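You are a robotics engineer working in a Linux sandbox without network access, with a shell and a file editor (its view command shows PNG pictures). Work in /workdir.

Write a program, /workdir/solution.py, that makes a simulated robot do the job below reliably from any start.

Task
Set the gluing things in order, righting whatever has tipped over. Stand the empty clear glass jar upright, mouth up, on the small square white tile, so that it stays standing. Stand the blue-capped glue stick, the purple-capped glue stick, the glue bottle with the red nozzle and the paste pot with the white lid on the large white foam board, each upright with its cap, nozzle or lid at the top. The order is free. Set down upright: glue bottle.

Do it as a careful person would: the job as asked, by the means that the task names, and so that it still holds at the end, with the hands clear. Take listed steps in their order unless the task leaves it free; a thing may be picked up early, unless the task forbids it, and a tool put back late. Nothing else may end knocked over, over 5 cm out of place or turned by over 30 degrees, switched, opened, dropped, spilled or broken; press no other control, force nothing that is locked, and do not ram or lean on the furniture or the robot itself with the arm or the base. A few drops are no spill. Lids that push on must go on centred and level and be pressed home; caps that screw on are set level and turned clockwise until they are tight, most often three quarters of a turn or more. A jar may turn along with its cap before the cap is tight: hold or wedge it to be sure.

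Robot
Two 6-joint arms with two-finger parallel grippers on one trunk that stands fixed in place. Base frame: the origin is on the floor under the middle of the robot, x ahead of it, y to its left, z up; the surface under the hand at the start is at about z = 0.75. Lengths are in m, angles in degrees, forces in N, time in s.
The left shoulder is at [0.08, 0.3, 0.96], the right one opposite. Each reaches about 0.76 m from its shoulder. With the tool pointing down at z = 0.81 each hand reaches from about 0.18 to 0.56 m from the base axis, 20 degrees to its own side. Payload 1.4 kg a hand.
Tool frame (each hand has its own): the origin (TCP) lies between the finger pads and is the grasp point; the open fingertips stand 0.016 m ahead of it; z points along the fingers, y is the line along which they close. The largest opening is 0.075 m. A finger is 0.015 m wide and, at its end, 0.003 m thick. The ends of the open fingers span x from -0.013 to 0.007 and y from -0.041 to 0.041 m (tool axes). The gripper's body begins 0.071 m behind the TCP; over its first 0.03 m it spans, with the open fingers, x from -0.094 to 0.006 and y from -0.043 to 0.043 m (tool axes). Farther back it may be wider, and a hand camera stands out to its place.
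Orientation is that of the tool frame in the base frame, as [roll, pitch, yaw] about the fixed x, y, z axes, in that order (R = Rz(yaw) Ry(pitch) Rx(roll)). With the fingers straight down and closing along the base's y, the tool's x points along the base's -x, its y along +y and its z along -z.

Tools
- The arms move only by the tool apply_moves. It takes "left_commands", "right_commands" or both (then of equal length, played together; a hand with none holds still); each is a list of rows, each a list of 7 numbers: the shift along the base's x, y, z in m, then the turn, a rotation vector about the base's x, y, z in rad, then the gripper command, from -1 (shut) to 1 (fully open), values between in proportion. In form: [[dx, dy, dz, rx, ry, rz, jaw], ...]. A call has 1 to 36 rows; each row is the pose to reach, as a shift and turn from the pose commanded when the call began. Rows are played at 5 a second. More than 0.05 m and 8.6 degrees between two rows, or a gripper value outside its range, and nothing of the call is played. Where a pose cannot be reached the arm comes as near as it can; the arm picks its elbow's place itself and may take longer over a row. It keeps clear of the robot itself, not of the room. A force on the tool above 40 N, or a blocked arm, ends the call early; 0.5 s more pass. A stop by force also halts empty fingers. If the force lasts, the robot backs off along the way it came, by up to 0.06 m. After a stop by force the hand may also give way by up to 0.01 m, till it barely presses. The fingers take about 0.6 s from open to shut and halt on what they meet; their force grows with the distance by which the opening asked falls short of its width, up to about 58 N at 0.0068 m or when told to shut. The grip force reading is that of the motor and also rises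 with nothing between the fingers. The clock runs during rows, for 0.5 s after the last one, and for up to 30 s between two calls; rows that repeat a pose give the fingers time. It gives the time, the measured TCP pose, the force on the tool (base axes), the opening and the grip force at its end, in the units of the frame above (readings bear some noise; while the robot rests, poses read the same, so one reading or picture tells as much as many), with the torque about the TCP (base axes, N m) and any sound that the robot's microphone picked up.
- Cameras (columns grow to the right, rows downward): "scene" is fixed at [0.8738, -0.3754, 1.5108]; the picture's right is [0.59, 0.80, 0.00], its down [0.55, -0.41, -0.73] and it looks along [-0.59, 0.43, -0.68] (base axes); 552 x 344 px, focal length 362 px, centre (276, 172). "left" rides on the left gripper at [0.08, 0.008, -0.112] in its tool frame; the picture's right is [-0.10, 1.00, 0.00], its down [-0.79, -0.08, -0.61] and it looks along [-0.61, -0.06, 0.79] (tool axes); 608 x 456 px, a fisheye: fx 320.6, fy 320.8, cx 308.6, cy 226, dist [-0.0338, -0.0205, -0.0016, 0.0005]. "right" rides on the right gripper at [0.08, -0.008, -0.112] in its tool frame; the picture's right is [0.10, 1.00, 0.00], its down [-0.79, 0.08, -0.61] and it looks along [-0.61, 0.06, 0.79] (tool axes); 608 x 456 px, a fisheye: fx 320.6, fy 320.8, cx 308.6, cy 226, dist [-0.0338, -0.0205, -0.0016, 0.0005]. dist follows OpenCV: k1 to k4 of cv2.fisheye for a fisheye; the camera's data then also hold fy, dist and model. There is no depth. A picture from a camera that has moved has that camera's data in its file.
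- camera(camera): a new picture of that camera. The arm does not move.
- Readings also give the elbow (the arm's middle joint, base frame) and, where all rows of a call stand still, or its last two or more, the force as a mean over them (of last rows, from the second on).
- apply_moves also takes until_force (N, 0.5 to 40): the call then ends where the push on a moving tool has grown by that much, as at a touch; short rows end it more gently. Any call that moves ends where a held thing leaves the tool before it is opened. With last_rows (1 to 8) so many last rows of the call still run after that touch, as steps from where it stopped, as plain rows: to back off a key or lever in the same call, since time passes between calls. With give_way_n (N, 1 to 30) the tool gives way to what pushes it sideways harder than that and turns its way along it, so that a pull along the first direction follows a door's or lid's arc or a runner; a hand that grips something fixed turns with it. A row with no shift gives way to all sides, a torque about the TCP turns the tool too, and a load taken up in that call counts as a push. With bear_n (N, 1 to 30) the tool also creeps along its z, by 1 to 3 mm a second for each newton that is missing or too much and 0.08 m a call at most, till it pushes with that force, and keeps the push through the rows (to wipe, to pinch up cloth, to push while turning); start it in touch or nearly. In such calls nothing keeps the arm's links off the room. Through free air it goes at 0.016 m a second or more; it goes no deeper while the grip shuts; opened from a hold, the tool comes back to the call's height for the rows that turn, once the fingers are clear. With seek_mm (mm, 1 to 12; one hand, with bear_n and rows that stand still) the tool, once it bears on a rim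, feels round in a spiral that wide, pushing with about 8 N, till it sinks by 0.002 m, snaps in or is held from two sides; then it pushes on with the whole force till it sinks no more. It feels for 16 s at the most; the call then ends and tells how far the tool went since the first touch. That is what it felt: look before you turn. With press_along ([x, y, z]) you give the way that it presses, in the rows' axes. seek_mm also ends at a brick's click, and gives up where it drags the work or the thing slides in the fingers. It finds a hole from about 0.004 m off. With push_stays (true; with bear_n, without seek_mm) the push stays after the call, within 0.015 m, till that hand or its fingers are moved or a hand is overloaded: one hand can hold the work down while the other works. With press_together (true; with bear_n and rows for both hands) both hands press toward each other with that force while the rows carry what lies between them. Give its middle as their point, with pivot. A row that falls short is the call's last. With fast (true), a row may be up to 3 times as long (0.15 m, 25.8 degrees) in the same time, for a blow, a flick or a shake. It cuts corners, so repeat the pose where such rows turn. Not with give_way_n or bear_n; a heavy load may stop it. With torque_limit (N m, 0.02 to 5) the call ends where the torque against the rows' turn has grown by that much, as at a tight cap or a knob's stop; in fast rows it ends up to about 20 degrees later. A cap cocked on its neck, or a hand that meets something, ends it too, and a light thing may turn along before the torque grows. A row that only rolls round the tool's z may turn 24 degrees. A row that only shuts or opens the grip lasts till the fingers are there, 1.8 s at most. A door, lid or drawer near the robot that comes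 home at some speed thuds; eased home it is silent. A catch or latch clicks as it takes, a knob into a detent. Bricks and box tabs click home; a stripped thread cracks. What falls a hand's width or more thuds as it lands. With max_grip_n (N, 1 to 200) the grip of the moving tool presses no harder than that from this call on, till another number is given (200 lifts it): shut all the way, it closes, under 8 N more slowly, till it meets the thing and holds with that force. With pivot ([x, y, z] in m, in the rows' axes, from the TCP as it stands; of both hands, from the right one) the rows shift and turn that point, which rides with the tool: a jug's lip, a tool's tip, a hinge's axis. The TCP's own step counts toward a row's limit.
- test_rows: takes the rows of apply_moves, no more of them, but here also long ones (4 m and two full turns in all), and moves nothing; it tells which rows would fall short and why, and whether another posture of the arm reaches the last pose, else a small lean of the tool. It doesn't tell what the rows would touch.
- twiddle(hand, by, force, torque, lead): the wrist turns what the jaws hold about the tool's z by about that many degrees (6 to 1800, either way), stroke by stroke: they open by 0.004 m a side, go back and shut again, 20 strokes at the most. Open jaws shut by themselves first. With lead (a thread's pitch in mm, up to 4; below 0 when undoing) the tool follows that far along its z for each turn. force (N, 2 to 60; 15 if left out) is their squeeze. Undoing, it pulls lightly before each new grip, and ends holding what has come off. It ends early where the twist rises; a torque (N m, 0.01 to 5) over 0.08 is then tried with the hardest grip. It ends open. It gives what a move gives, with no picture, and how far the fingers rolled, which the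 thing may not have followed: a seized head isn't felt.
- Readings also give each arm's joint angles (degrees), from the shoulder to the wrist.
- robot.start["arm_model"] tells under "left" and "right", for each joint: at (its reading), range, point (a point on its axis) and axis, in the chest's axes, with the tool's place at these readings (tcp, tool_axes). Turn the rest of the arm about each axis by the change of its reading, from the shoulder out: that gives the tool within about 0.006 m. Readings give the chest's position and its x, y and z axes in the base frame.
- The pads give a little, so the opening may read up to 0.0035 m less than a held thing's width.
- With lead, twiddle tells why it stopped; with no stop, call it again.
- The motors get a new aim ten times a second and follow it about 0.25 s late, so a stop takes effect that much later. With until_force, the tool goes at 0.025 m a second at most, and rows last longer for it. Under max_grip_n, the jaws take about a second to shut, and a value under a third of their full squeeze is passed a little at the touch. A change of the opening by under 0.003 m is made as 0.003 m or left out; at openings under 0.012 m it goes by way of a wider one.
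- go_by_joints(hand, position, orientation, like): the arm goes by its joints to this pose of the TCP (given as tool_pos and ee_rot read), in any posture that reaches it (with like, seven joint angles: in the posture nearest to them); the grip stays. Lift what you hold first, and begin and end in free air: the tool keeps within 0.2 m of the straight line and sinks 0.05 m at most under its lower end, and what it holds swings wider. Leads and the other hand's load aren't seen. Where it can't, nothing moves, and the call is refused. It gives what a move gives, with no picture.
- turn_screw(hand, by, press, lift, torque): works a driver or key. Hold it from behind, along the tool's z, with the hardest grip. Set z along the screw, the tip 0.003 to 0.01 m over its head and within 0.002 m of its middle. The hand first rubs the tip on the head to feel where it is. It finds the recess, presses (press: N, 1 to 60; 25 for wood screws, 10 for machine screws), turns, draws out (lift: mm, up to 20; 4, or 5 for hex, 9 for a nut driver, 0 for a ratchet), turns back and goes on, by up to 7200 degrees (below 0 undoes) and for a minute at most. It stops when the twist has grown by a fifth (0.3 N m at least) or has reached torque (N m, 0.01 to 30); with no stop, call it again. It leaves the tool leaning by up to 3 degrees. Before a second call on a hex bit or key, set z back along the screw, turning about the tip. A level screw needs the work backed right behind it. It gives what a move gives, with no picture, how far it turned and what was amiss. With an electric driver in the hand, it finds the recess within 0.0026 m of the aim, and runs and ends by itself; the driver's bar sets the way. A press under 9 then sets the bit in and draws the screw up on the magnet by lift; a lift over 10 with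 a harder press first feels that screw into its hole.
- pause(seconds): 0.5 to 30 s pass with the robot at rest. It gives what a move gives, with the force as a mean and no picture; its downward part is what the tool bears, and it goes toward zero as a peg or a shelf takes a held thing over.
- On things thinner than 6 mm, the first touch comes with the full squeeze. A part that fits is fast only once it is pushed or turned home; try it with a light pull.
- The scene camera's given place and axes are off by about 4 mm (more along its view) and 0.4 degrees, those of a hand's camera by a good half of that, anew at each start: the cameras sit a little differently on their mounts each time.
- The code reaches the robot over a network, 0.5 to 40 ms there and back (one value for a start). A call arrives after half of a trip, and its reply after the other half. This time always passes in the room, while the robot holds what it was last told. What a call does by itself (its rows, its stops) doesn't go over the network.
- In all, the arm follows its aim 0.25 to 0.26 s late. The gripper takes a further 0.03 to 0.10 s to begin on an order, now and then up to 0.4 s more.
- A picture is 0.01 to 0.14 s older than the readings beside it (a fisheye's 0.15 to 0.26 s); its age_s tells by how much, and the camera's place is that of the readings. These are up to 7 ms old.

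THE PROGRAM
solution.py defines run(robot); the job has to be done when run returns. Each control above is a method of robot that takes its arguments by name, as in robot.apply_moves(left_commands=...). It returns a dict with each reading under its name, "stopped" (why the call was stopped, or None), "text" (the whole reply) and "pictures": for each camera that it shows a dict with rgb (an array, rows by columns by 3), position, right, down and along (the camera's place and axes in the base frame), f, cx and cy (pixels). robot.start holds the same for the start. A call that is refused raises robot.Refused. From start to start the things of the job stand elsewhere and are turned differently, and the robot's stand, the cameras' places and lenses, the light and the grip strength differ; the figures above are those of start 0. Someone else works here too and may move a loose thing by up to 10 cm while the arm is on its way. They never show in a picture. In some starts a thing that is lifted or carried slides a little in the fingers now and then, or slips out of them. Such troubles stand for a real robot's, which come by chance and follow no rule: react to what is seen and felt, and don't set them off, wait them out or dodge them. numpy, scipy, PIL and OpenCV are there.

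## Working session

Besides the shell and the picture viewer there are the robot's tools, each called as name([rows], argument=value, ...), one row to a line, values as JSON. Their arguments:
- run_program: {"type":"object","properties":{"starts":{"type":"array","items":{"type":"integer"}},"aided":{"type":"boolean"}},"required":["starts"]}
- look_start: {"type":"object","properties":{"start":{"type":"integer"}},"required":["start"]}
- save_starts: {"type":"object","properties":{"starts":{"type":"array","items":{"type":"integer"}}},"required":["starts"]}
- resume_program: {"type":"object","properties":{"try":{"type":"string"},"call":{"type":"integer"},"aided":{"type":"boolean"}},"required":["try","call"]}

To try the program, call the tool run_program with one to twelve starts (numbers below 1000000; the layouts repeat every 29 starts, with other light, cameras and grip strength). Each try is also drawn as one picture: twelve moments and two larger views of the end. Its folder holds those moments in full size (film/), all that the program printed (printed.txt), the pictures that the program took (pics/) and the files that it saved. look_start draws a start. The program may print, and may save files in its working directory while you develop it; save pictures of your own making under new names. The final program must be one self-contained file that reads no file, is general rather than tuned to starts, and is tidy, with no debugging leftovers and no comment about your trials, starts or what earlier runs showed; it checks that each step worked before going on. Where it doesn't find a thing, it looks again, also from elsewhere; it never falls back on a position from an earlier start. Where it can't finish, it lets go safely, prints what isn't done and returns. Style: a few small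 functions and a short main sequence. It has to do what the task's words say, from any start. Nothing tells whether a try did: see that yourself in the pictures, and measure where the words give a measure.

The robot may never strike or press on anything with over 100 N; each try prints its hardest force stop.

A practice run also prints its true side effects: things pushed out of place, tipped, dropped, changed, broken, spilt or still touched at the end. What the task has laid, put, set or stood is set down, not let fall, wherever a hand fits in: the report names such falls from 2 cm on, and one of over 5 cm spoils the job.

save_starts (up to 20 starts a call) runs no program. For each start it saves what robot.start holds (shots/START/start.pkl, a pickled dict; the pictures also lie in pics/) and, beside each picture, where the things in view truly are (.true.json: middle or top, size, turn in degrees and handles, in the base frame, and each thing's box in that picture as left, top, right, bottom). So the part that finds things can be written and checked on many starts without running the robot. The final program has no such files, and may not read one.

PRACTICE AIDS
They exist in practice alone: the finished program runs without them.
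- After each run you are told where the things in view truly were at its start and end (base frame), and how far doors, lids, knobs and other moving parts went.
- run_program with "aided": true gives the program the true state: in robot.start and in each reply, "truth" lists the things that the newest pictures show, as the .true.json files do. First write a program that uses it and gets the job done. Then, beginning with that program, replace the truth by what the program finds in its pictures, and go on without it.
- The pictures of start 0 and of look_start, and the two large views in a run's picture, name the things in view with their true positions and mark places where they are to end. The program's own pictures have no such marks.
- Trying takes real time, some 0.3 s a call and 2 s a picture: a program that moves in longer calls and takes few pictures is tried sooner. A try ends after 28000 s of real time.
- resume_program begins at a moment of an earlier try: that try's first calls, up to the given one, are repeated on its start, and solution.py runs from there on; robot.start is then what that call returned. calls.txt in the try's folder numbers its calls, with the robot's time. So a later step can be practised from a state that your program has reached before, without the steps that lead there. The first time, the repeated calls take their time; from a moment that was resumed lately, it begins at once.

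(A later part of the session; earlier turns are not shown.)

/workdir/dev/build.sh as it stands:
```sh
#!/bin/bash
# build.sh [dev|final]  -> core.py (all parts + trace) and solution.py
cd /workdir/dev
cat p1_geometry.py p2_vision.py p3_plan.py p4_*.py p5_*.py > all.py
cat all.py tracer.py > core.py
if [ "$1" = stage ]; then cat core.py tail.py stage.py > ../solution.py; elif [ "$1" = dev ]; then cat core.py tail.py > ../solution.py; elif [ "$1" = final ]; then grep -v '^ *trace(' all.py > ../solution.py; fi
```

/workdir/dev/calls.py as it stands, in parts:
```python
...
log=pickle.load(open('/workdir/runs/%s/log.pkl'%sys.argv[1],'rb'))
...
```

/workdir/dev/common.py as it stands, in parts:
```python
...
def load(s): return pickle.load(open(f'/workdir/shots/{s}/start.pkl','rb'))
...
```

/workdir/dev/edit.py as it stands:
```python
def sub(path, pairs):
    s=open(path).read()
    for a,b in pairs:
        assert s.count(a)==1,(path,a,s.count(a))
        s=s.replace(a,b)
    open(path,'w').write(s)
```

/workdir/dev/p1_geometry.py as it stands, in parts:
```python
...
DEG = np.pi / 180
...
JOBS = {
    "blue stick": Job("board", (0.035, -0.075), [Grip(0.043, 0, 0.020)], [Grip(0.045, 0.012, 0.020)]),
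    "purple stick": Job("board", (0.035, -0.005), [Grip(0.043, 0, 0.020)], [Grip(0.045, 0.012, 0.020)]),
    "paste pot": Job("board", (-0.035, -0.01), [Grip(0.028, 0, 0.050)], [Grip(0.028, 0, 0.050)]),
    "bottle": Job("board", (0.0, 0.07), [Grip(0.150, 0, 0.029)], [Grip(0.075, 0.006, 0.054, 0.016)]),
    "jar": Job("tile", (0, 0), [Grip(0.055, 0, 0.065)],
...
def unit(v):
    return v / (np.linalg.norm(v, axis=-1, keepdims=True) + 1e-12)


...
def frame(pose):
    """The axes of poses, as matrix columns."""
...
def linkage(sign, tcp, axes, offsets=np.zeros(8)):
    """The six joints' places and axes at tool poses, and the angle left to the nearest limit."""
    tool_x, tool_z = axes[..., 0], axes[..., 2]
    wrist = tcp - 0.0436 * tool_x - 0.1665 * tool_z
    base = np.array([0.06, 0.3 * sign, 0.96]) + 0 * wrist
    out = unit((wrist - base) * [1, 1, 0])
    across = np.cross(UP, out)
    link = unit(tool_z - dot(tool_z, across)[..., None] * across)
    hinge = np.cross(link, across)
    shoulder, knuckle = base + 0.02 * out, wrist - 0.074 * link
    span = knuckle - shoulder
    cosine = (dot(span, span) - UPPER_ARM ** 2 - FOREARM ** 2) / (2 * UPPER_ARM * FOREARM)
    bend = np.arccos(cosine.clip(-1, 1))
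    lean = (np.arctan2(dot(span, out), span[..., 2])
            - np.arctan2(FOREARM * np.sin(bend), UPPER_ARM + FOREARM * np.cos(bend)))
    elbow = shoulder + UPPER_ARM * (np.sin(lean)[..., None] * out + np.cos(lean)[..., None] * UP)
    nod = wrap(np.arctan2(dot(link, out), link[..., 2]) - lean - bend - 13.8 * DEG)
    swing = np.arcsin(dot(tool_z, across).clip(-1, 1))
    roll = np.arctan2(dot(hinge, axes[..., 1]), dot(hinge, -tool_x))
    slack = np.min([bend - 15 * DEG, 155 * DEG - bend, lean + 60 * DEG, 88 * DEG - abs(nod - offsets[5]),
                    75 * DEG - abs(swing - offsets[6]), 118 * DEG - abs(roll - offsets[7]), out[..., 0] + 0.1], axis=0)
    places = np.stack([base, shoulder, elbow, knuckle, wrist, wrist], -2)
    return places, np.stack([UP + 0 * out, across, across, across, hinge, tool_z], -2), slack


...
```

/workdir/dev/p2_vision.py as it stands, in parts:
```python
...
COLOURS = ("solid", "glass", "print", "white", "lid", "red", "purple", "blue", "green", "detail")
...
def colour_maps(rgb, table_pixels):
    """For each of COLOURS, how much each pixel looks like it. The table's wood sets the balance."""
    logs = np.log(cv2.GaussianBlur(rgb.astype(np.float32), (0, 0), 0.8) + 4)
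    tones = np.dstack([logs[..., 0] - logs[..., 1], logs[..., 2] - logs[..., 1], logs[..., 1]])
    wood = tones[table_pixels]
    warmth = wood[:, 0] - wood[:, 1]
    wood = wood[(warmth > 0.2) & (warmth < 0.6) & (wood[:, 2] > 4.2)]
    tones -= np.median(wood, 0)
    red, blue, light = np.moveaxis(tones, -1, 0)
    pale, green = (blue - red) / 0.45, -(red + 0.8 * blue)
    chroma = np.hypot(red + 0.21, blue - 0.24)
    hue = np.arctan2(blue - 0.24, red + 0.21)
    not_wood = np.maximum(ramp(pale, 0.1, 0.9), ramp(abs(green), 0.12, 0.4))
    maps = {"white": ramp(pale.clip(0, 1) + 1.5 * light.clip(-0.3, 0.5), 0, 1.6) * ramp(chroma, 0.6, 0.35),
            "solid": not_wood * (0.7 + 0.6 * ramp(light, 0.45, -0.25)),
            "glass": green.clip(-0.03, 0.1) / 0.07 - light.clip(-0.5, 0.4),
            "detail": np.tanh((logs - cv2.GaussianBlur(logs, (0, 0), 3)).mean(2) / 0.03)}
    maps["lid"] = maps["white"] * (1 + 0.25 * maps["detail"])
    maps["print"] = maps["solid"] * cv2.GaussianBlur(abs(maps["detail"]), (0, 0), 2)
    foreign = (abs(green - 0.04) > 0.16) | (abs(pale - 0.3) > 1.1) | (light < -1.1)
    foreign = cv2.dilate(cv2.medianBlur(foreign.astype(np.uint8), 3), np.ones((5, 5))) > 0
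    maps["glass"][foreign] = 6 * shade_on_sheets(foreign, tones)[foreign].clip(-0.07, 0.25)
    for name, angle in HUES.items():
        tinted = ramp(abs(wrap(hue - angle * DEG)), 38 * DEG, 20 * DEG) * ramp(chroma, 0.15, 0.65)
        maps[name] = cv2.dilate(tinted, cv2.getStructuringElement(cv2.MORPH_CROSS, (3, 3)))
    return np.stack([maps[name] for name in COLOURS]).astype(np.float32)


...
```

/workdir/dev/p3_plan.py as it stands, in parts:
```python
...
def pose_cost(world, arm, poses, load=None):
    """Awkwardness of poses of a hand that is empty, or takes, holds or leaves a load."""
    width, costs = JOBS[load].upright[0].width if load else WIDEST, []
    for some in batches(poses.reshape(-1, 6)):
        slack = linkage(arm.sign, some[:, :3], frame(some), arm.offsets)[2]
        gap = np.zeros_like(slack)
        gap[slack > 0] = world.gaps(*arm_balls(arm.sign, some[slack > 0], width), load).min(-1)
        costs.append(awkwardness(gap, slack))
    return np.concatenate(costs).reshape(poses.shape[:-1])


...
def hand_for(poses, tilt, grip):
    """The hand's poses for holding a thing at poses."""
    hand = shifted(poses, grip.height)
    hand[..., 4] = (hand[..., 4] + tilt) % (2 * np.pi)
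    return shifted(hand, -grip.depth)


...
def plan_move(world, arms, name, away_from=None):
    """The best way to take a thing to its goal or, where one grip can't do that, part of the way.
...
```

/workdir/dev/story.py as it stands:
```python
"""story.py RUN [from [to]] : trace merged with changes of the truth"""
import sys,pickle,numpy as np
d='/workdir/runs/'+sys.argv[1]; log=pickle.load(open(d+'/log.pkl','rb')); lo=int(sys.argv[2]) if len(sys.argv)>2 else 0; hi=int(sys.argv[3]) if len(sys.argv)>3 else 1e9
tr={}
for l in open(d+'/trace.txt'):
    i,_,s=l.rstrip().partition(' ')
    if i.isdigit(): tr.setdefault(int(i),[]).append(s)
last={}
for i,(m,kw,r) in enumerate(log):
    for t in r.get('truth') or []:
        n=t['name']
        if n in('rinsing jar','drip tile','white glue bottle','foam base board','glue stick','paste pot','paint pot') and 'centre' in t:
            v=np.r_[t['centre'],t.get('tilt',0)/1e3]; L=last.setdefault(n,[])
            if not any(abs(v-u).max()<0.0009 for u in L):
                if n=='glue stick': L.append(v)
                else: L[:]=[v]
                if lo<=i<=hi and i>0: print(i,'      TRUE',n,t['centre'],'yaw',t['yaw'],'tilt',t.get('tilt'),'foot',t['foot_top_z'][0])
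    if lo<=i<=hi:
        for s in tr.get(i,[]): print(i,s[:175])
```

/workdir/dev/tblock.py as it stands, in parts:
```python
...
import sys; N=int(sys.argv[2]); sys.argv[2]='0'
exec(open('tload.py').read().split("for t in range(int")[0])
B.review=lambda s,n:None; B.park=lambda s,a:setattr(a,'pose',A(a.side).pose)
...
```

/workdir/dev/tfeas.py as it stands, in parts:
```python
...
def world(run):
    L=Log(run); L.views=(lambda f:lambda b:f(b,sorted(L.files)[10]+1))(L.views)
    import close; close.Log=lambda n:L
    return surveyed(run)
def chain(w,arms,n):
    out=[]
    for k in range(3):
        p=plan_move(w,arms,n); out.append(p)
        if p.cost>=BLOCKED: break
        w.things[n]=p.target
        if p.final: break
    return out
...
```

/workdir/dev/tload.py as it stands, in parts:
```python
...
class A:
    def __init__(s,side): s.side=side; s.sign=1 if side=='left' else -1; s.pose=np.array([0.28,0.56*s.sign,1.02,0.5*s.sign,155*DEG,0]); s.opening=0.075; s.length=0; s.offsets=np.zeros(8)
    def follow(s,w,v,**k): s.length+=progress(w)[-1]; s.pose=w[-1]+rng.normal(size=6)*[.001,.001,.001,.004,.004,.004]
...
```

```bash
cd /workdir/dev && cat pics.py | head -20; cat vzoom.py | head -30; grep -n camera ../runs/023_start57/calls.txt | awk '{print NR": "$0}' | sed -n '40,75p' | tr '\n' ';'; ls ../runs/023_start57/pics | head -8
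```

```text
"""pics.py RUN i j k : sheet of the pictures taken at (or just before) these calls"""
from replay import *
L=Log(sys.argv[1]); im=[]
for i in map(int,sys.argv[2:]):
    k=max(j for j in L.files if j<=i); a=cv2.imread(L.files[k]); cv2.putText(a,str(k),(60,30),0,1,(0,255,255),2); im.append(a)
sheet(im,'c.png',min(len(im),3),0.9)
"""vzoom.py RUN a b x y z [colours]: crops round a point in all views between calls a and b, with colour maps"""
from close import *
run=sys.argv[1]; a,bb=map(int,sys.argv[2:4]); P=np.array(list(map(float,sys.argv[4:7]))); cols=sys.argv[7].split(',') if len(sys.argv)>7 else []
import replay; replay.WANT=lambda i:a<=i<=bb
L,b,views=surveyed(run); rows=[]
for v in views:
    if a<=v.i<=bb:
        u=v.project(P); r=0.06*v.focal[0]/np.linalg.norm(P-v.eye); M=np.array([[110/r,0,110-110/r*u[0]],[0,110/r,110-110/r*u[1]]])
        if not(0<u[0]<v.rgb.shape[1] and 0<u[1]<v.rgb.shape[0]): continue
        ims=[v.rgb[:,:,::-1].copy()]+[np.dstack([(np.nan_to_num(v.maps[COLOURS.index(c)])*(200 if c!='detail' else 120)+(120 if c=='detail' else 0)).clip(0,255).astype(np.uint8)]*3) for c in cols]
        ims=[cv2.warpAffine(i,M,(220,220),flags=cv2.INTER_CUBIC) for i in ims]; cv2.putText(ims[0],str(v.i),(3,18),0,0.6,(0,255,255),1); rows.append(np.vstack(ims))
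n=8
while len(rows)>n and len(rows)%n: rows.append(0*rows[0])
cv2.imwrite('/workdir/view/c.png',np.vstack([np.hstack(rows[i:i+n]) for i in range(0,len(rows),n)]))
40: 174:174 353.0 s camera;41: 182:182 361.3 s camera;42: 185:185 369.4 s camera;43: 189:189 378.1 s camera;44: 199:199 391.2 s camera;45: 203:203 412.7 s camera;46: 205:205 414.1 s camera;47: 209:209 422.0 s camera;48: 212:212 427.6 s camera;49: 215:215 432.9 s camera;50: 218:218 440.5 s camera;51: 222:222 462.8 s camera;52: 224:224 464.2 s camera;53: 227:227 467.7 s camera;54: 231:231 472.5 s camera;55: 235:235 483.0 s camera;56: 238:238 488.9 s camera;57: 241:241 493.3 s camera;58: 244:244 500.1 s camera;59: 248:248 523.2 s camera;60: 250:250 524.6 s camera;61: 254:254 529.3 s camera;62: 264:264 546.6 s camera;63: 267:267 552.4 s camera;64: 270:270 556.8 s camera;65: 273:273 563.7 s camera;66: 277:277 584.9 s camera;67: 279:279 586.2 s camera;68: 283:283 590.9 s camera;69: 293:293 608.0 s camera;70: 296:296 613.8 s camera;71: 299:299 618.4 s camera;72: 302:302 625.2 s camera;73: 306:306 646.2 s camera;74: 308:308 647.6 s camera;75: 311:311 651.2 s camera;000_left.json
000_left.png
000_right.json
000_right.png
000_scene.json
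000_scene.png
008_scene.json
008_scene.png
```

```bash
cd /workdir/dev && cat calls.py; python - <<'E'
import pickle, numpy as np
np.set_printoptions(precision=1, suppress=True, linewidth=200)
L=pickle.load(open('../runs/023_start57/log.pkl','rb'))
for i in list(range(250,262))+list(range(311,336)):
    n,kw,r=L[i]
    if n!='apply_moves': continue
    rows=np.array(kw['left_commands'])
    print(i,len(rows),'cmd',rows[-1,:3]*1e3,np.degrees(rows[-1,3:6]),'pos',np.array(r['left_tool_pos'])*1e3,np.array(r['left_ee_rot']),'q',np.array(r['left_joint angles']), r['text'].split('\n')[0][:90] if 'reach' in r['text'] or 'short' in r['text'] else '')
print(L[259][2]['text'][:900])
E
```

```text
import sys,pickle,numpy as np
np.set_printoptions(precision=1,suppress=True,linewidth=220)
log=pickle.load(open('/workdir/runs/%s/log.pkl'%sys.argv[1],'rb'))
for i in range(int(sys.argv[2]),int(sys.argv[3])+1):
    m,kw,r=log[i]
    if m!='apply_moves': continue
    s='left' if 'left_commands' in kw else 'right'; rows=np.array(kw[s+'_commands'])
    print(i,len(rows),'cmd',rows[-1,:3]*1e3,'at',np.array(r[s+'_tool_pos'])*1e3,'q',np.array(r[s+'_joint angles'])[[0,1,3,4,5,6]],'F',np.array(r[s+'_wrist_force']),'%.4f'%r[s+'_opening'],r['stopped'] or '')
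print(log[int(sys.argv[4])][2]['text'][:600]) if len(sys.argv)>4 else 0
251 8 cmd [ 23.9  -2.  -33.9] [ 0.4  0.2 -0.9] pos [664.3 264.6 808.3] [176.4  32.6 176.5] q [ 4.4 66.9  0.  43.6 37.  94.   0.7] 
252 3 cmd [-1.6  2.8 -0.6] [-0.2  0.3  0.3] pos [663.1 265.5 807.6] [176.7  32.2 176.5] q [ 4.2 67.   0.  43.3 37.5 93.7  0.6] 
255 8 cmd [ 24.8   0.8 -33.3] [ 0.  -0.  -0.5] pos [689.8 265.2 789.9] [176.5  33.9 176.2] q [ 4.1 83.   0.  15.9 47.2 93.6  0.2] time: 531.6
256 3 cmd [ -2.1   0.6 -14.6] [-0.   1.6 -0. ] pos [681.6 266.1 763.5] [176.7  31.3 175.8] q [ 4.  84.7  0.  17.4 46.5 93.2 -0.2] 
257 3 cmd [ 6.3  0.3 11.8] [ 0.2 -1.1  0.8] pos [681.6 266.1 763.6] [176.7  31.4 175.8] q [ 4.  84.7  0.  17.4 46.5 93.2 -0.2] time: 533.5
258 3 cmd [ 6.2 -0.5 11.6] [ 0.  -0.9  0.5] pos [687.2 265.5 779.5] [176.7  33.  175.8] q [ 4.  83.5  0.  16.9 46.6 93.2 -0.2] time: 534.2
259 3 cmd [ 0.6  0.3 -4.2] [0.2 0.6 0.5] pos [674.8 267.1 761.6] [176.9  29.6 176. ] q [ 3.9 86.   0.  14.7 49.7 93.1 -0.1] 
260 3 cmd [13.1 -1.7 13.6] [ 0.1 -2.8  0.4] pos [684.7 266.3 773. ] [176.6  32.3 176.3] q [ 4.  83.8  0.  17.4 46.5 93.6  0.3] time: 536.2
261 13 cmd [-43.5   1.4  71.6] [ 0.  -0.9  1.1] pos [635.6 269.2 823.8] [176.6  31.3 177.2] q [ 4.2 57.3  0.  58.1 33.4 94.1  1.2] 
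312 7 cmd [ 19.    3.1 -30. ] [-0.4  0.1 -1. ] pos [680.1 266.3 766.1] [176.5  31.1 176.9] q [ 4.1 84.4  0.  17.5 47.1 94.   0.8] 
313 3 cmd [ 5.2 -0.1 11.1] [-0.1 -1.3 -0.1] pos [685.1 266.3 776.6] [176.5  32.6 176.7] q [ 4.1 82.1  0.  20.3 45.  93.9  0.7] 
316 5 cmd [0. 0. 0.] [0. 0. 0.] pos [682.7 266.4 779.8] [176.7  32.  176.6] q [ 4.  82.2  0.  19.1 46.7 93.6  0.5] 
319 5 cmd [ 0.5  0.3 38.8] [ 0.   0.  -0.1] pos [682.8 266.7 784.8] [176.7  32.2 176.6] q [ 4.  82.1  0.  18.2 47.5 93.6  0.5] time: 659.7
320 3 cmd [ 0.4 -0.1 33.8] [ 0.   0.1 -0. ] pos [684.4 266.8 809.4] [176.7  33.2 176.6] q [ 4.  80.5  0.  16.4 50.  93.6  0.4] time: 660.4
321 3 cmd [-1.3 -0.3  9.2] [ 0.1  1.1 -0. ] pos [672.6 267.3 792.1] [176.7  29.8 176.5] q [ 4.  82.   0.  15.9 52.3 93.6  0.5] time: 661.1
322 3 cmd [10.6 -0.6 26.4] [-0.1 -2.3  0.2] pos [676.6 266.9 796.4] [176.6  30.8 176.5] q [ 4.  81.9  0.  15.5 51.7 93.6  0.4] time: 661.9
323 3 cmd [ 6.6 -0.2 22.1] [-0.2 -1.3  0.1] pos [686.2 266.9 826.9] [176.8  34.3 176.6] q [ 3.9 78.7  0.  16.3 50.7 93.5  0.4] time: 662.6
324 3 cmd [-3.2 -0.6 -8.3] [0.3 2.2 0.1] pos [673.7 267.2 805.2] [176.7  30.5 176.5] q [ 4.  81.1  0.  15.  53.4 93.5  0.4] time: 663.3
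327 3 cmd [ 0.2  0.4 14.4] [-0.  0. -0.] pos [679.  266.9 825.6] [176.7  32.5 176.5] q [ 4.  78.4  0.  16.5 52.6 93.5  0.4] 
328 3 cmd [-3.4  0.5 -8. ] [ 0.1  1.7 -0. ] pos [679.4 267.1 835.6] [176.7  33.1 176.5] q [ 4.  77.5  0.  16.4 53.1 93.5  0.4] time: 666.3
329 3 cmd [ -3.9   0.1 -18. ] [ 0.1  2.3 -0. ] pos [667.3 267.6 799.4] [176.8  28.7 176.5] q [ 4.  81.6  0.  14.7 54.9 93.5  0.4] 
330 3 cmd [ 8.4 -0.1 18.1] [ 0.  -2.1  0.1] pos [666.7 267.6 796.2] [176.8  28.5 176.5] q [ 4.  81.6  0.  15.4 54.5 93.5  0.4] time: 668.1
331 3 cmd [ 9.  -0.1 21.3] [ 0.  -2.3  0.1] pos [676.6 267.7 830.3] [176.7  32.2 176.5] q [ 3.9 77.7  0.  16.9 53.3 93.5  0.4] 
332 3 cmd [ -1.1  -0.7 -12.7] [ 0.1  1.4 -0. ] pos [676.7 267.3 830.5] [176.7  32.2 176.5] q [ 3.9 78.   0.  16.1 53.7 93.5  0.4] time: 670.2
335 24 cmd [-94.1  67.7  -4.1] [ 2.6 -2.  33.4] pos [585.1 332.1 822.1] [ 173.2   35.  -153. ] q [  1.4  46.8   0.   78.7  25.9 112.1  24.9] 
time: 535.5
left_tool_pos: [0.6748, 0.2671, 0.7616]
left_ee_rot: [176.9, 29.6, 176.0]
left_wrist_force: [-0.9, -0.2, 3.5]
left_mean force: [-0.92, 0.19, 4.41]
left_ft_torque: [0.05, -0.04, 0.02]
left_opening: 0.0745
left_grip_force: 0.0
left_joint angles: [3.9, 86.0, 0.0, 14.7, 49.7, 93.1, -0.1]
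left_elbow: [0.343, 0.2812, 0.978]
right_tool_pos: [0.2834, -0.554, 1.0172]
right_ee_rot: [-179.9, 22.6, 150.9]
right_wrist_force: [0.6, 0.8, -0.3]
right_mean force: [-0.42, 0.65, -0.26]
right_ft_torque: [-0.01, -0.02, 0.03]
right_opening: 0.0751
right_grip_force: 0.0
right_joint angles: [-50.1, 4.2, 0.0, 92.0, 62.5, 82.2, -19.5]
right_elbow: [0.0851, -0.33, 1.223]
left joints allow a turn about the tool's z of: [120.0, -120.0]
chest position: [-0.0002, 0.0001, 0.9599]
chest axes: [[1.0, 0.0, 0.0002], [0.0, 1.0, 0.0], [-0.0002, 0.0, 1.0]]
```

```bash
cd /workdir/dev && cat > tbend.py <<'E'
"""tbend.py PREFIX.. : least elbow bend of each run at low poses, and bend at grips"""
import sys,glob,pickle,numpy as np
for pre in sys.argv[1:]:
  for f in sorted(glob.glob('/workdir/runs/%s*/log.pkl'%pre)):
    log=pickle.load(open(f,'rb')); lo=(999,0); grips=[]; hi=(999,0)
    for i,(m,kw,r) in enumerate(log):
        if m!='apply_moves': continue
        s='left' if 'left_commands' in kw else 'right'; b=r[s+'_joint angles'][3]-13.8
        if r[s+'_tool_pos'][2]<0.92: lo=min(lo,(round(b),i))
        else: hi=min(hi,(round(b),i))
        if 'max_grip_n' in kw: grips.append(round(b))
    print(f.split('/')[3],'low',lo,'high',hi,'grips',grips)
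E
python tbend.py 021 022 023; cat close.py | head -40
```

```text
021_start42 low (42, 234) high (44, 192) grips [82, 56, 84, 52, 47, 65]
021_start43 low (52, 100) high (53, 14) grips [64, 56, 101, 69, 70, 75]
021_start44 low (43, 323) high (48, 14) grips [62, 62, 89, 64, 66, 68, 57]
021_start45 low (55, 109) high (47, 14) grips [90, 59, 94, 72, 71, 70]
021_start46 low (43, 101) high (55, 329) grips [66, 47, 115, 67, 51, 62]
021_start47 low (28, 364) high (44, 14) grips [79, 52, 91, 106, 67, 68, 35]
021_start48 low (54, 178) high (45, 182) grips [70, 63, 69, 54, 65, 87]
021_start49 low (45, 248) high (53, 14) grips [81, 70, 74, 69, 89, 59]
022_start16 low (55, 87) high (39, 14) grips [102, 60, 75, 74, 69, 69, 110, 97, 110, 69]
022_start19 low (38, 452) high (2, 344) grips [70, 62, 63, 108, 107, 49, 53, 73, 46, 95]
022_start2 low (36, 277) high (0, 287) grips [65, 111, 91, 50, 57, 36, 58, 48, 37]
022_start9 low (42, 312) high (43, 14) grips [107, 66, 102, 96, 78, 111, 71, 77, 92, 73]
023_start51 low (45, 110) high (42, 11) grips [69, 49, 114, 74, 72, 73]
023_start53 low (36, 98) high (35, 282) grips [62, 41, 105, 98, 102, 70, 78]
023_start54 low (46, 149) high (55, 189) grips [57, 58, 101, 65, 53, 88]
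023_start55 low (48, 98) high (46, 180) grips [61, 52, 51, 54, 55, 74]
023_start56 low (36, 336) high (22, 14) grips [69, 80, 111, 71, 60, 60, 42]
023_start57 low (1, 259) high (50, 136) grips [57, 94, 58, 42, 5, 61]
from replay import *
core.TRACE_TO=lambda s:None
def surveyed(name):
    L=Log(name);b=Bench(L);views=L.views(b);w=b.world;V=views[:11];f='/tmp/surv_%s.pkl'%name
    if not os.path.exists(f):
        for a in b.arms: a.camera+=camera_shift([v for v in V if v.arm is a])
        w.things['board']=search(w,V[:1],'board',False,0)[0]
        calibrate(V,b.arms,w.things,(40,25,12,6,3))
        for names in SOUGHT[1:5],SOUGHT[5:]:
            for n in names: w.things[n]=search(w,V,n,False,0)[0]
            calibrate(V,b.arms,w.things,(6,3,2))
        w.things['jar']=right_way_round(V,'jar',w.things['jar'])
        pickle.dump(([(a.offsets,a.camera) for a in b.arms],[v.error for v in V],w.things),open(f,'wb'))
    A,E,th=pickle.load(open(f,'rb')); w.things.update(th); b.scene_error=E[0]
    for a,(o,c) in zip(b.arms,A): a.adjust(o); a.camera=c
    for k,v in enumerate(views): v.place(E[k] if k<11 else np.zeros(6) if v.arm else E[0])
    map_table(w,V)
    return L,b,views
def traced(L,kind='sight'):
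    import re
    out=[]
    for l in open(L.dir+'/trace.txt'):
        m=re.match(r'(\d+) %s ([a-z ]+) (.*)'%kind,l)
        if m:
            P=[np.array([float(x.lstrip('htl')) for x in g.split()]+[0])[:6]*[1,1,1,DEG,DEG,DEG] for g in re.findall(r'\((.*?)\)',m[3])]
            out.append((int(m[1]),m[2],P))
    return out
if __name__=='__main__':
    L,b,views=surveyed(sys.argv[1]); want=list(map(int,sys.argv[2:])); im=[]
    for i,n,P in traced(L):
        if i in want:
            v=[v for v in views if v.i<=i and v.arm][-1]; img=draw(v,{n:P[-1]}); cv2.putText(img,str(i),(60,30),0,1,(0,255,255),2); im.append(img)
    sheet(im,'c.png',3,1)
```

```bash
cd /workdir/dev && cat > t7.py <<'E'
from tfeas import *
L,b,views=world('023_start57'); w=b.world; arm=b.arms[0]
print('datum',[a.datum*1e3 for a in b.arms],'offsets',arm.offsets/DEG)
for n in list(JOBS)[:4]: chain(w,b.arms,n)
for x in (0.60,0.615,0.6315,0.65,0.665,0.68):
    w.things['jar']=np.array([x,0.2703,0.783,0,np.pi/2,0])
    p=plan_move(w,b.arms,'jar'); h=hand_for(p.source,p.tilt,p.grip)
    def bend(t):
        pl=linkage(1,t,frame(h))[0]; return np.degrees(np.arccos(unit(pl[2]-pl[1])@unit(pl[3]-pl[2])))
    print(x,round(p.cost,1),p.grip,d(h),'bend %.0f with datum %.0f'%(bend(h[:3]),bend(h[:3]+arm.datum)))
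E
python t7.py
```

```text
datum [array([ 9.09620594, -3.82712723,  2.72781164]), array([ 9.48860625,  1.81120074, -1.09913477])] offsets [ 0.21671355 -0.76731894  0.63999427  0.17997409 -0.06099632 -1.88013351
 -2.28144103 -1.79492995]
0.6 14.8 Grip(height=0.05, depth=0, width=0.065, leeway=0.005) (0.650 0.270 0.783 h0 t150 l-5) bend 36 with datum 29
0.615 15.6 Grip(height=0.05, depth=0, width=0.065, leeway=0.005) (0.665 0.270 0.783 h0 t145 l-10) bend 41 with datum 34
0.6315 15.4 Grip(height=0.05, depth=0, width=0.065, leeway=0.005) (0.681 0.270 0.783 h0 t145 l0) bend 27 with datum 15
0.65 15.9 Grip(height=0.05, depth=0, width=0.065, leeway=0.005) (0.700 0.270 0.783 h0 t140 l0) bend 28 with datum 17
0.665 16.4 Grip(height=0.05, depth=0, width=0.065, leeway=0.005) (0.715 0.270 0.783 h0 t135 l0) bend 31 with datum 22
0.68 17.8 Grip(height=0.05, depth=0, width=0.065, leeway=0.005) (0.730 0.270 0.783 h0 t130 l0) bend 33 with datum 25
```

```bash
cd /workdir/dev && PYTHONPATH=. python - <<'E'
from edit import sub
sub('p1_geometry.py',[("bend - 15 * DEG","bend - 23 * DEG")])
sub('p3_plan.py',[("linkage(arm.sign, some[:, :3], frame(some), arm.offsets)","linkage(arm.sign, some[:, :3] + arm.datum, frame(some), arm.offsets)")])
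sub('tload.py',[("s.offsets=np.zeros(8)","s.offsets=np.zeros(8); s.datum=np.array([0.009,0,0])")])
E
./build.sh; python t7.py; python story.py 023_start56 259 350 | grep -v "search \(paint\|bott\|tile\|past\|board\)\|settle" | cut -c1-170
```

```text
datum [array([ 9.09620594, -3.82712723,  2.72781164]), array([ 9.48860625,  1.81120074, -1.09913477])] offsets [ 0.21671355 -0.76731894  0.63999427  0.17997409 -0.06099632 -1.88013351
 -2.28144103 -1.79492995]
0.6 17.3 Grip(height=0.05, depth=0, width=0.065, leeway=0.005) (0.650 0.270 0.783 h0 t145 l-20) bend 50 with datum 45
0.615 16.4 Grip(height=0.05, depth=0, width=0.065, leeway=0.005) (0.665 0.270 0.783 h0 t145 l-10) bend 41 with datum 34
0.6315 16.6 Grip(height=0.05, depth=0, width=0.065, leeway=0.005) (0.681 0.270 0.783 h0 t140 l-10) bend 43 with datum 37
0.65 18.1 Grip(height=0.05, depth=0, width=0.065, leeway=0.005) (0.700 0.270 0.783 h0 t135 l-5) bend 42 with datum 36
0.665 19.4 Grip(height=0.05, depth=0, width=0.065, leeway=0.005) (0.715 0.270 0.783 h0 t130 l-10) bend 44 with datum 38
0.68 22.1 Grip(height=0.04, depth=0.008, width=0.065, leeway=0.005) (0.714 0.272 0.788 h0 t130 l-15) bend 45 with datum 39
259 sight jar (0.4796 0.0386 0.7830 h-75.0 t90.0 l0) (0.4803 0.0389 0.7836 h-75.0 t90.0 l-0) 0.9174
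259 plan jar right 4.359 (0.4932 -0.0094 0.7830 h105.0 t130.0 l0) (0.3524 -0.0260 0.8060 h-45.0 t220.0 l0)
265 search jar True 0 (0.4799 0.0418 0.7830 h-75.2 t90.0 l-0) [ 1.04  0.06 -0.01  0.15 -0.07  0.36  0.33  0.18  0.08]
267 sight jar (0.4803 0.0389 0.7830 h105.0 t-90.0 l0) (0.4799 0.0436 0.7812 h104.3 t-90.0 l-0) 0.7431
272 sight jar (0.4799 0.0436 0.7830 h104.3 t-90.0 l-0) (0.4798 0.0424 0.7823 h104.4 t-90.0 l0) 0.7113
276 sight jar (0.4798 0.0424 0.7830 h104.4 t-90.0 l0) (0.4795 0.0443 0.7816 h104.1 t-90.0 l0) 0.4146
277       TRUE rinsing jar [0.49, -0.001, 0.782] yaw -165.0 tilt 91 foot 0.749
277 grip jar 0.0657
280       TRUE rinsing jar [0.485, -0.005, 0.808] yaw -165.0 tilt 90 foot 0.774
281       TRUE rinsing jar [0.489, -0.003, 0.82] yaw -165.0 tilt 90 foot 0.787
282       TRUE rinsing jar [0.49, -0.002, 0.82] yaw -166.0 tilt 87 foot 0.784
284 slide jar 0 0.551 0.351 0.1709
284 held jar (0.4807 0.0433 0.8224 h104.1 t-89.6 l0) 65.7
285       TRUE rinsing jar [0.441, -0.009, 0.835] yaw 160.0 tilt 73 foot 0.788
286       TRUE rinsing jar [0.436, -0.011, 0.83] yaw 160.0 tilt 73 foot 0.783
288       TRUE rinsing jar [0.439, -0.009, 0.833] yaw 160.0 tilt 73 foot 0.787
290       TRUE rinsing jar [0.439, -0.008, 0.833] yaw 160.0 tilt 73 foot 0.787
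291 slide jar 0 0.1931 -0.006925 0.0972
294       TRUE rinsing jar [0.44, -0.008, 0.833] yaw 160.0 tilt 74 foot 0.787
294 lower [ 0.04  0.78 -0.39]
295       TRUE rinsing jar [0.439, -0.008, 0.832] yaw 160.0 tilt 74 foot 0.786
295 lower [-0.38 -0.11 -2.18]
296       TRUE rinsing jar [0.439, -0.009, 0.828] yaw 160.0 tilt 73 foot 0.781
296 lower [-0.44 -0.36 -6.04]
297       TRUE rinsing jar [0.438, -0.008, 0.825] yaw 160.0 tilt 74 foot 0.779
297 lower [-1.12  0.64 -9.46]
298       TRUE rinsing jar [0.439, -0.009, 0.82] yaw 160.0 tilt 73 foot 0.774
298 lower [ -0.5   -0.71 -13.37]
299       TRUE rinsing jar [0.44, -0.008, 0.817] yaw 160.0 tilt 74 foot 0.771
299 lower [  0.08   0.57 -16.88]
300       TRUE rinsing jar [0.439, -0.009, 0.814] yaw 160.0 tilt 73 foot 0.768
300 lower [ -0.08  -0.73 -20.19]
301       TRUE rinsing jar [0.441, -0.008, 0.812] yaw 160.0 tilt 74 foot 0.766
301 lower [  0.88   1.43 -21.7 ]
302       TRUE rinsing jar [0.439, -0.009, 0.808] yaw 160.0 tilt 74 foot 0.762
302 lower [ -0.38  -0.87 -26.04]
303       TRUE rinsing jar [0.438, -0.009, 0.804] yaw 160.0 tilt 73 foot 0.757
303 lower [ -1.13  -0.62 -30.52]
304       TRUE rinsing jar [0.438, -0.009, 0.798] yaw 160.0 tilt 73 foot 0.752
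304 lower [ -1.08  -0.88 -35.52]
305       TRUE rinsing jar [0.442, -0.007, 0.797] yaw 160.0 tilt 74 foot 0.751
305 lower [  1.45   2.11 -37.23]
306       TRUE rinsing jar [0.44, -0.009, 0.793] yaw 160.0 tilt 74 foot 0.747
306 lower [  0.29  -0.37 -41.18]
307       TRUE rinsing jar [0.44, -0.008, 0.793] yaw 160.0 tilt 74 foot 0.747
307 lower [  0.19   0.7  -41.43]
308       TRUE rinsing jar [0.441, -0.008, 0.793] yaw 160.0 tilt 74 foot 0.747
308 lower [  1.21   1.01 -42.  ]
309       TRUE rinsing jar [0.437, -0.018, 0.783] yaw 158.0 tilt 90 foot 0.748
311 TROUBLE the jar has shifted in the fingers
334 mouth 0
334 mouth 0
334 search jar True 0 (0.4540 0.0217 0.7830 h68.8 t-90.0 l0) [0.94 0.22 0.24 0.17 0.14 0.79 0.71 0.78 0.69]
334 mouth 2.175
334 plan jar left 9.818 (0.4359 -0.0249 0.7830 h-111.2 t205.0 l20) (0.3536 -0.0261 0.8060 h-75.0 t115.0 l0)
338 search jar True 0 (0.4554 0.0199 0.7830 h68.5 t-90.0 l0) [1.08 0.15 0.24 0.25 0.32 0.56 0.34 0.56 0.21]
340 sight jar (0.4540 0.0217 0.7830 h-111.2 t90.0 l20) (0.4564 0.0199 0.7803 h-111.6 t90.0 l20) 0.7434
344 sight jar (0.4564 0.0199 0.7830 h-111.6 t90.0 l20) (0.4570 0.0205 0.7800 h-111.6 t90.0 l20) 0.9027
350 sight jar (0.4570 0.0205 0.7830 h-111.6 t90.0 l20) (0.4570 0.0209 0.7805 h-111.6 t90.0 l20) 0.6241
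```

```bash
cd /workdir/dev && PYTHONPATH=. python - <<'E'
from edit import sub
sub('p2_vision.py',[("for name in COLOURS]).astype(np.float32)","for name in COLOURS]).astype(np.float16)")])
E
./build.sh; python t8.py; grep -n "\.maps" p*.py; ./build.sh dev
```

```text
[10590] 23.131453085999997 240
{'brightness': 0.277248, 'robot': 0.277248, 'maps': 5.54496, 'rgb': 0.831744, 'blind': 2.217984}
p2_vision.py:67:        self.maps = colour_maps(picture["rgb"], (spots[:, 1], spots[:, 0]))
p2_vision.py:127:        values = self.maps[COLOURS.index(colour)] + self.blind[int(colour in ("solid", "glass", "print"))]
```

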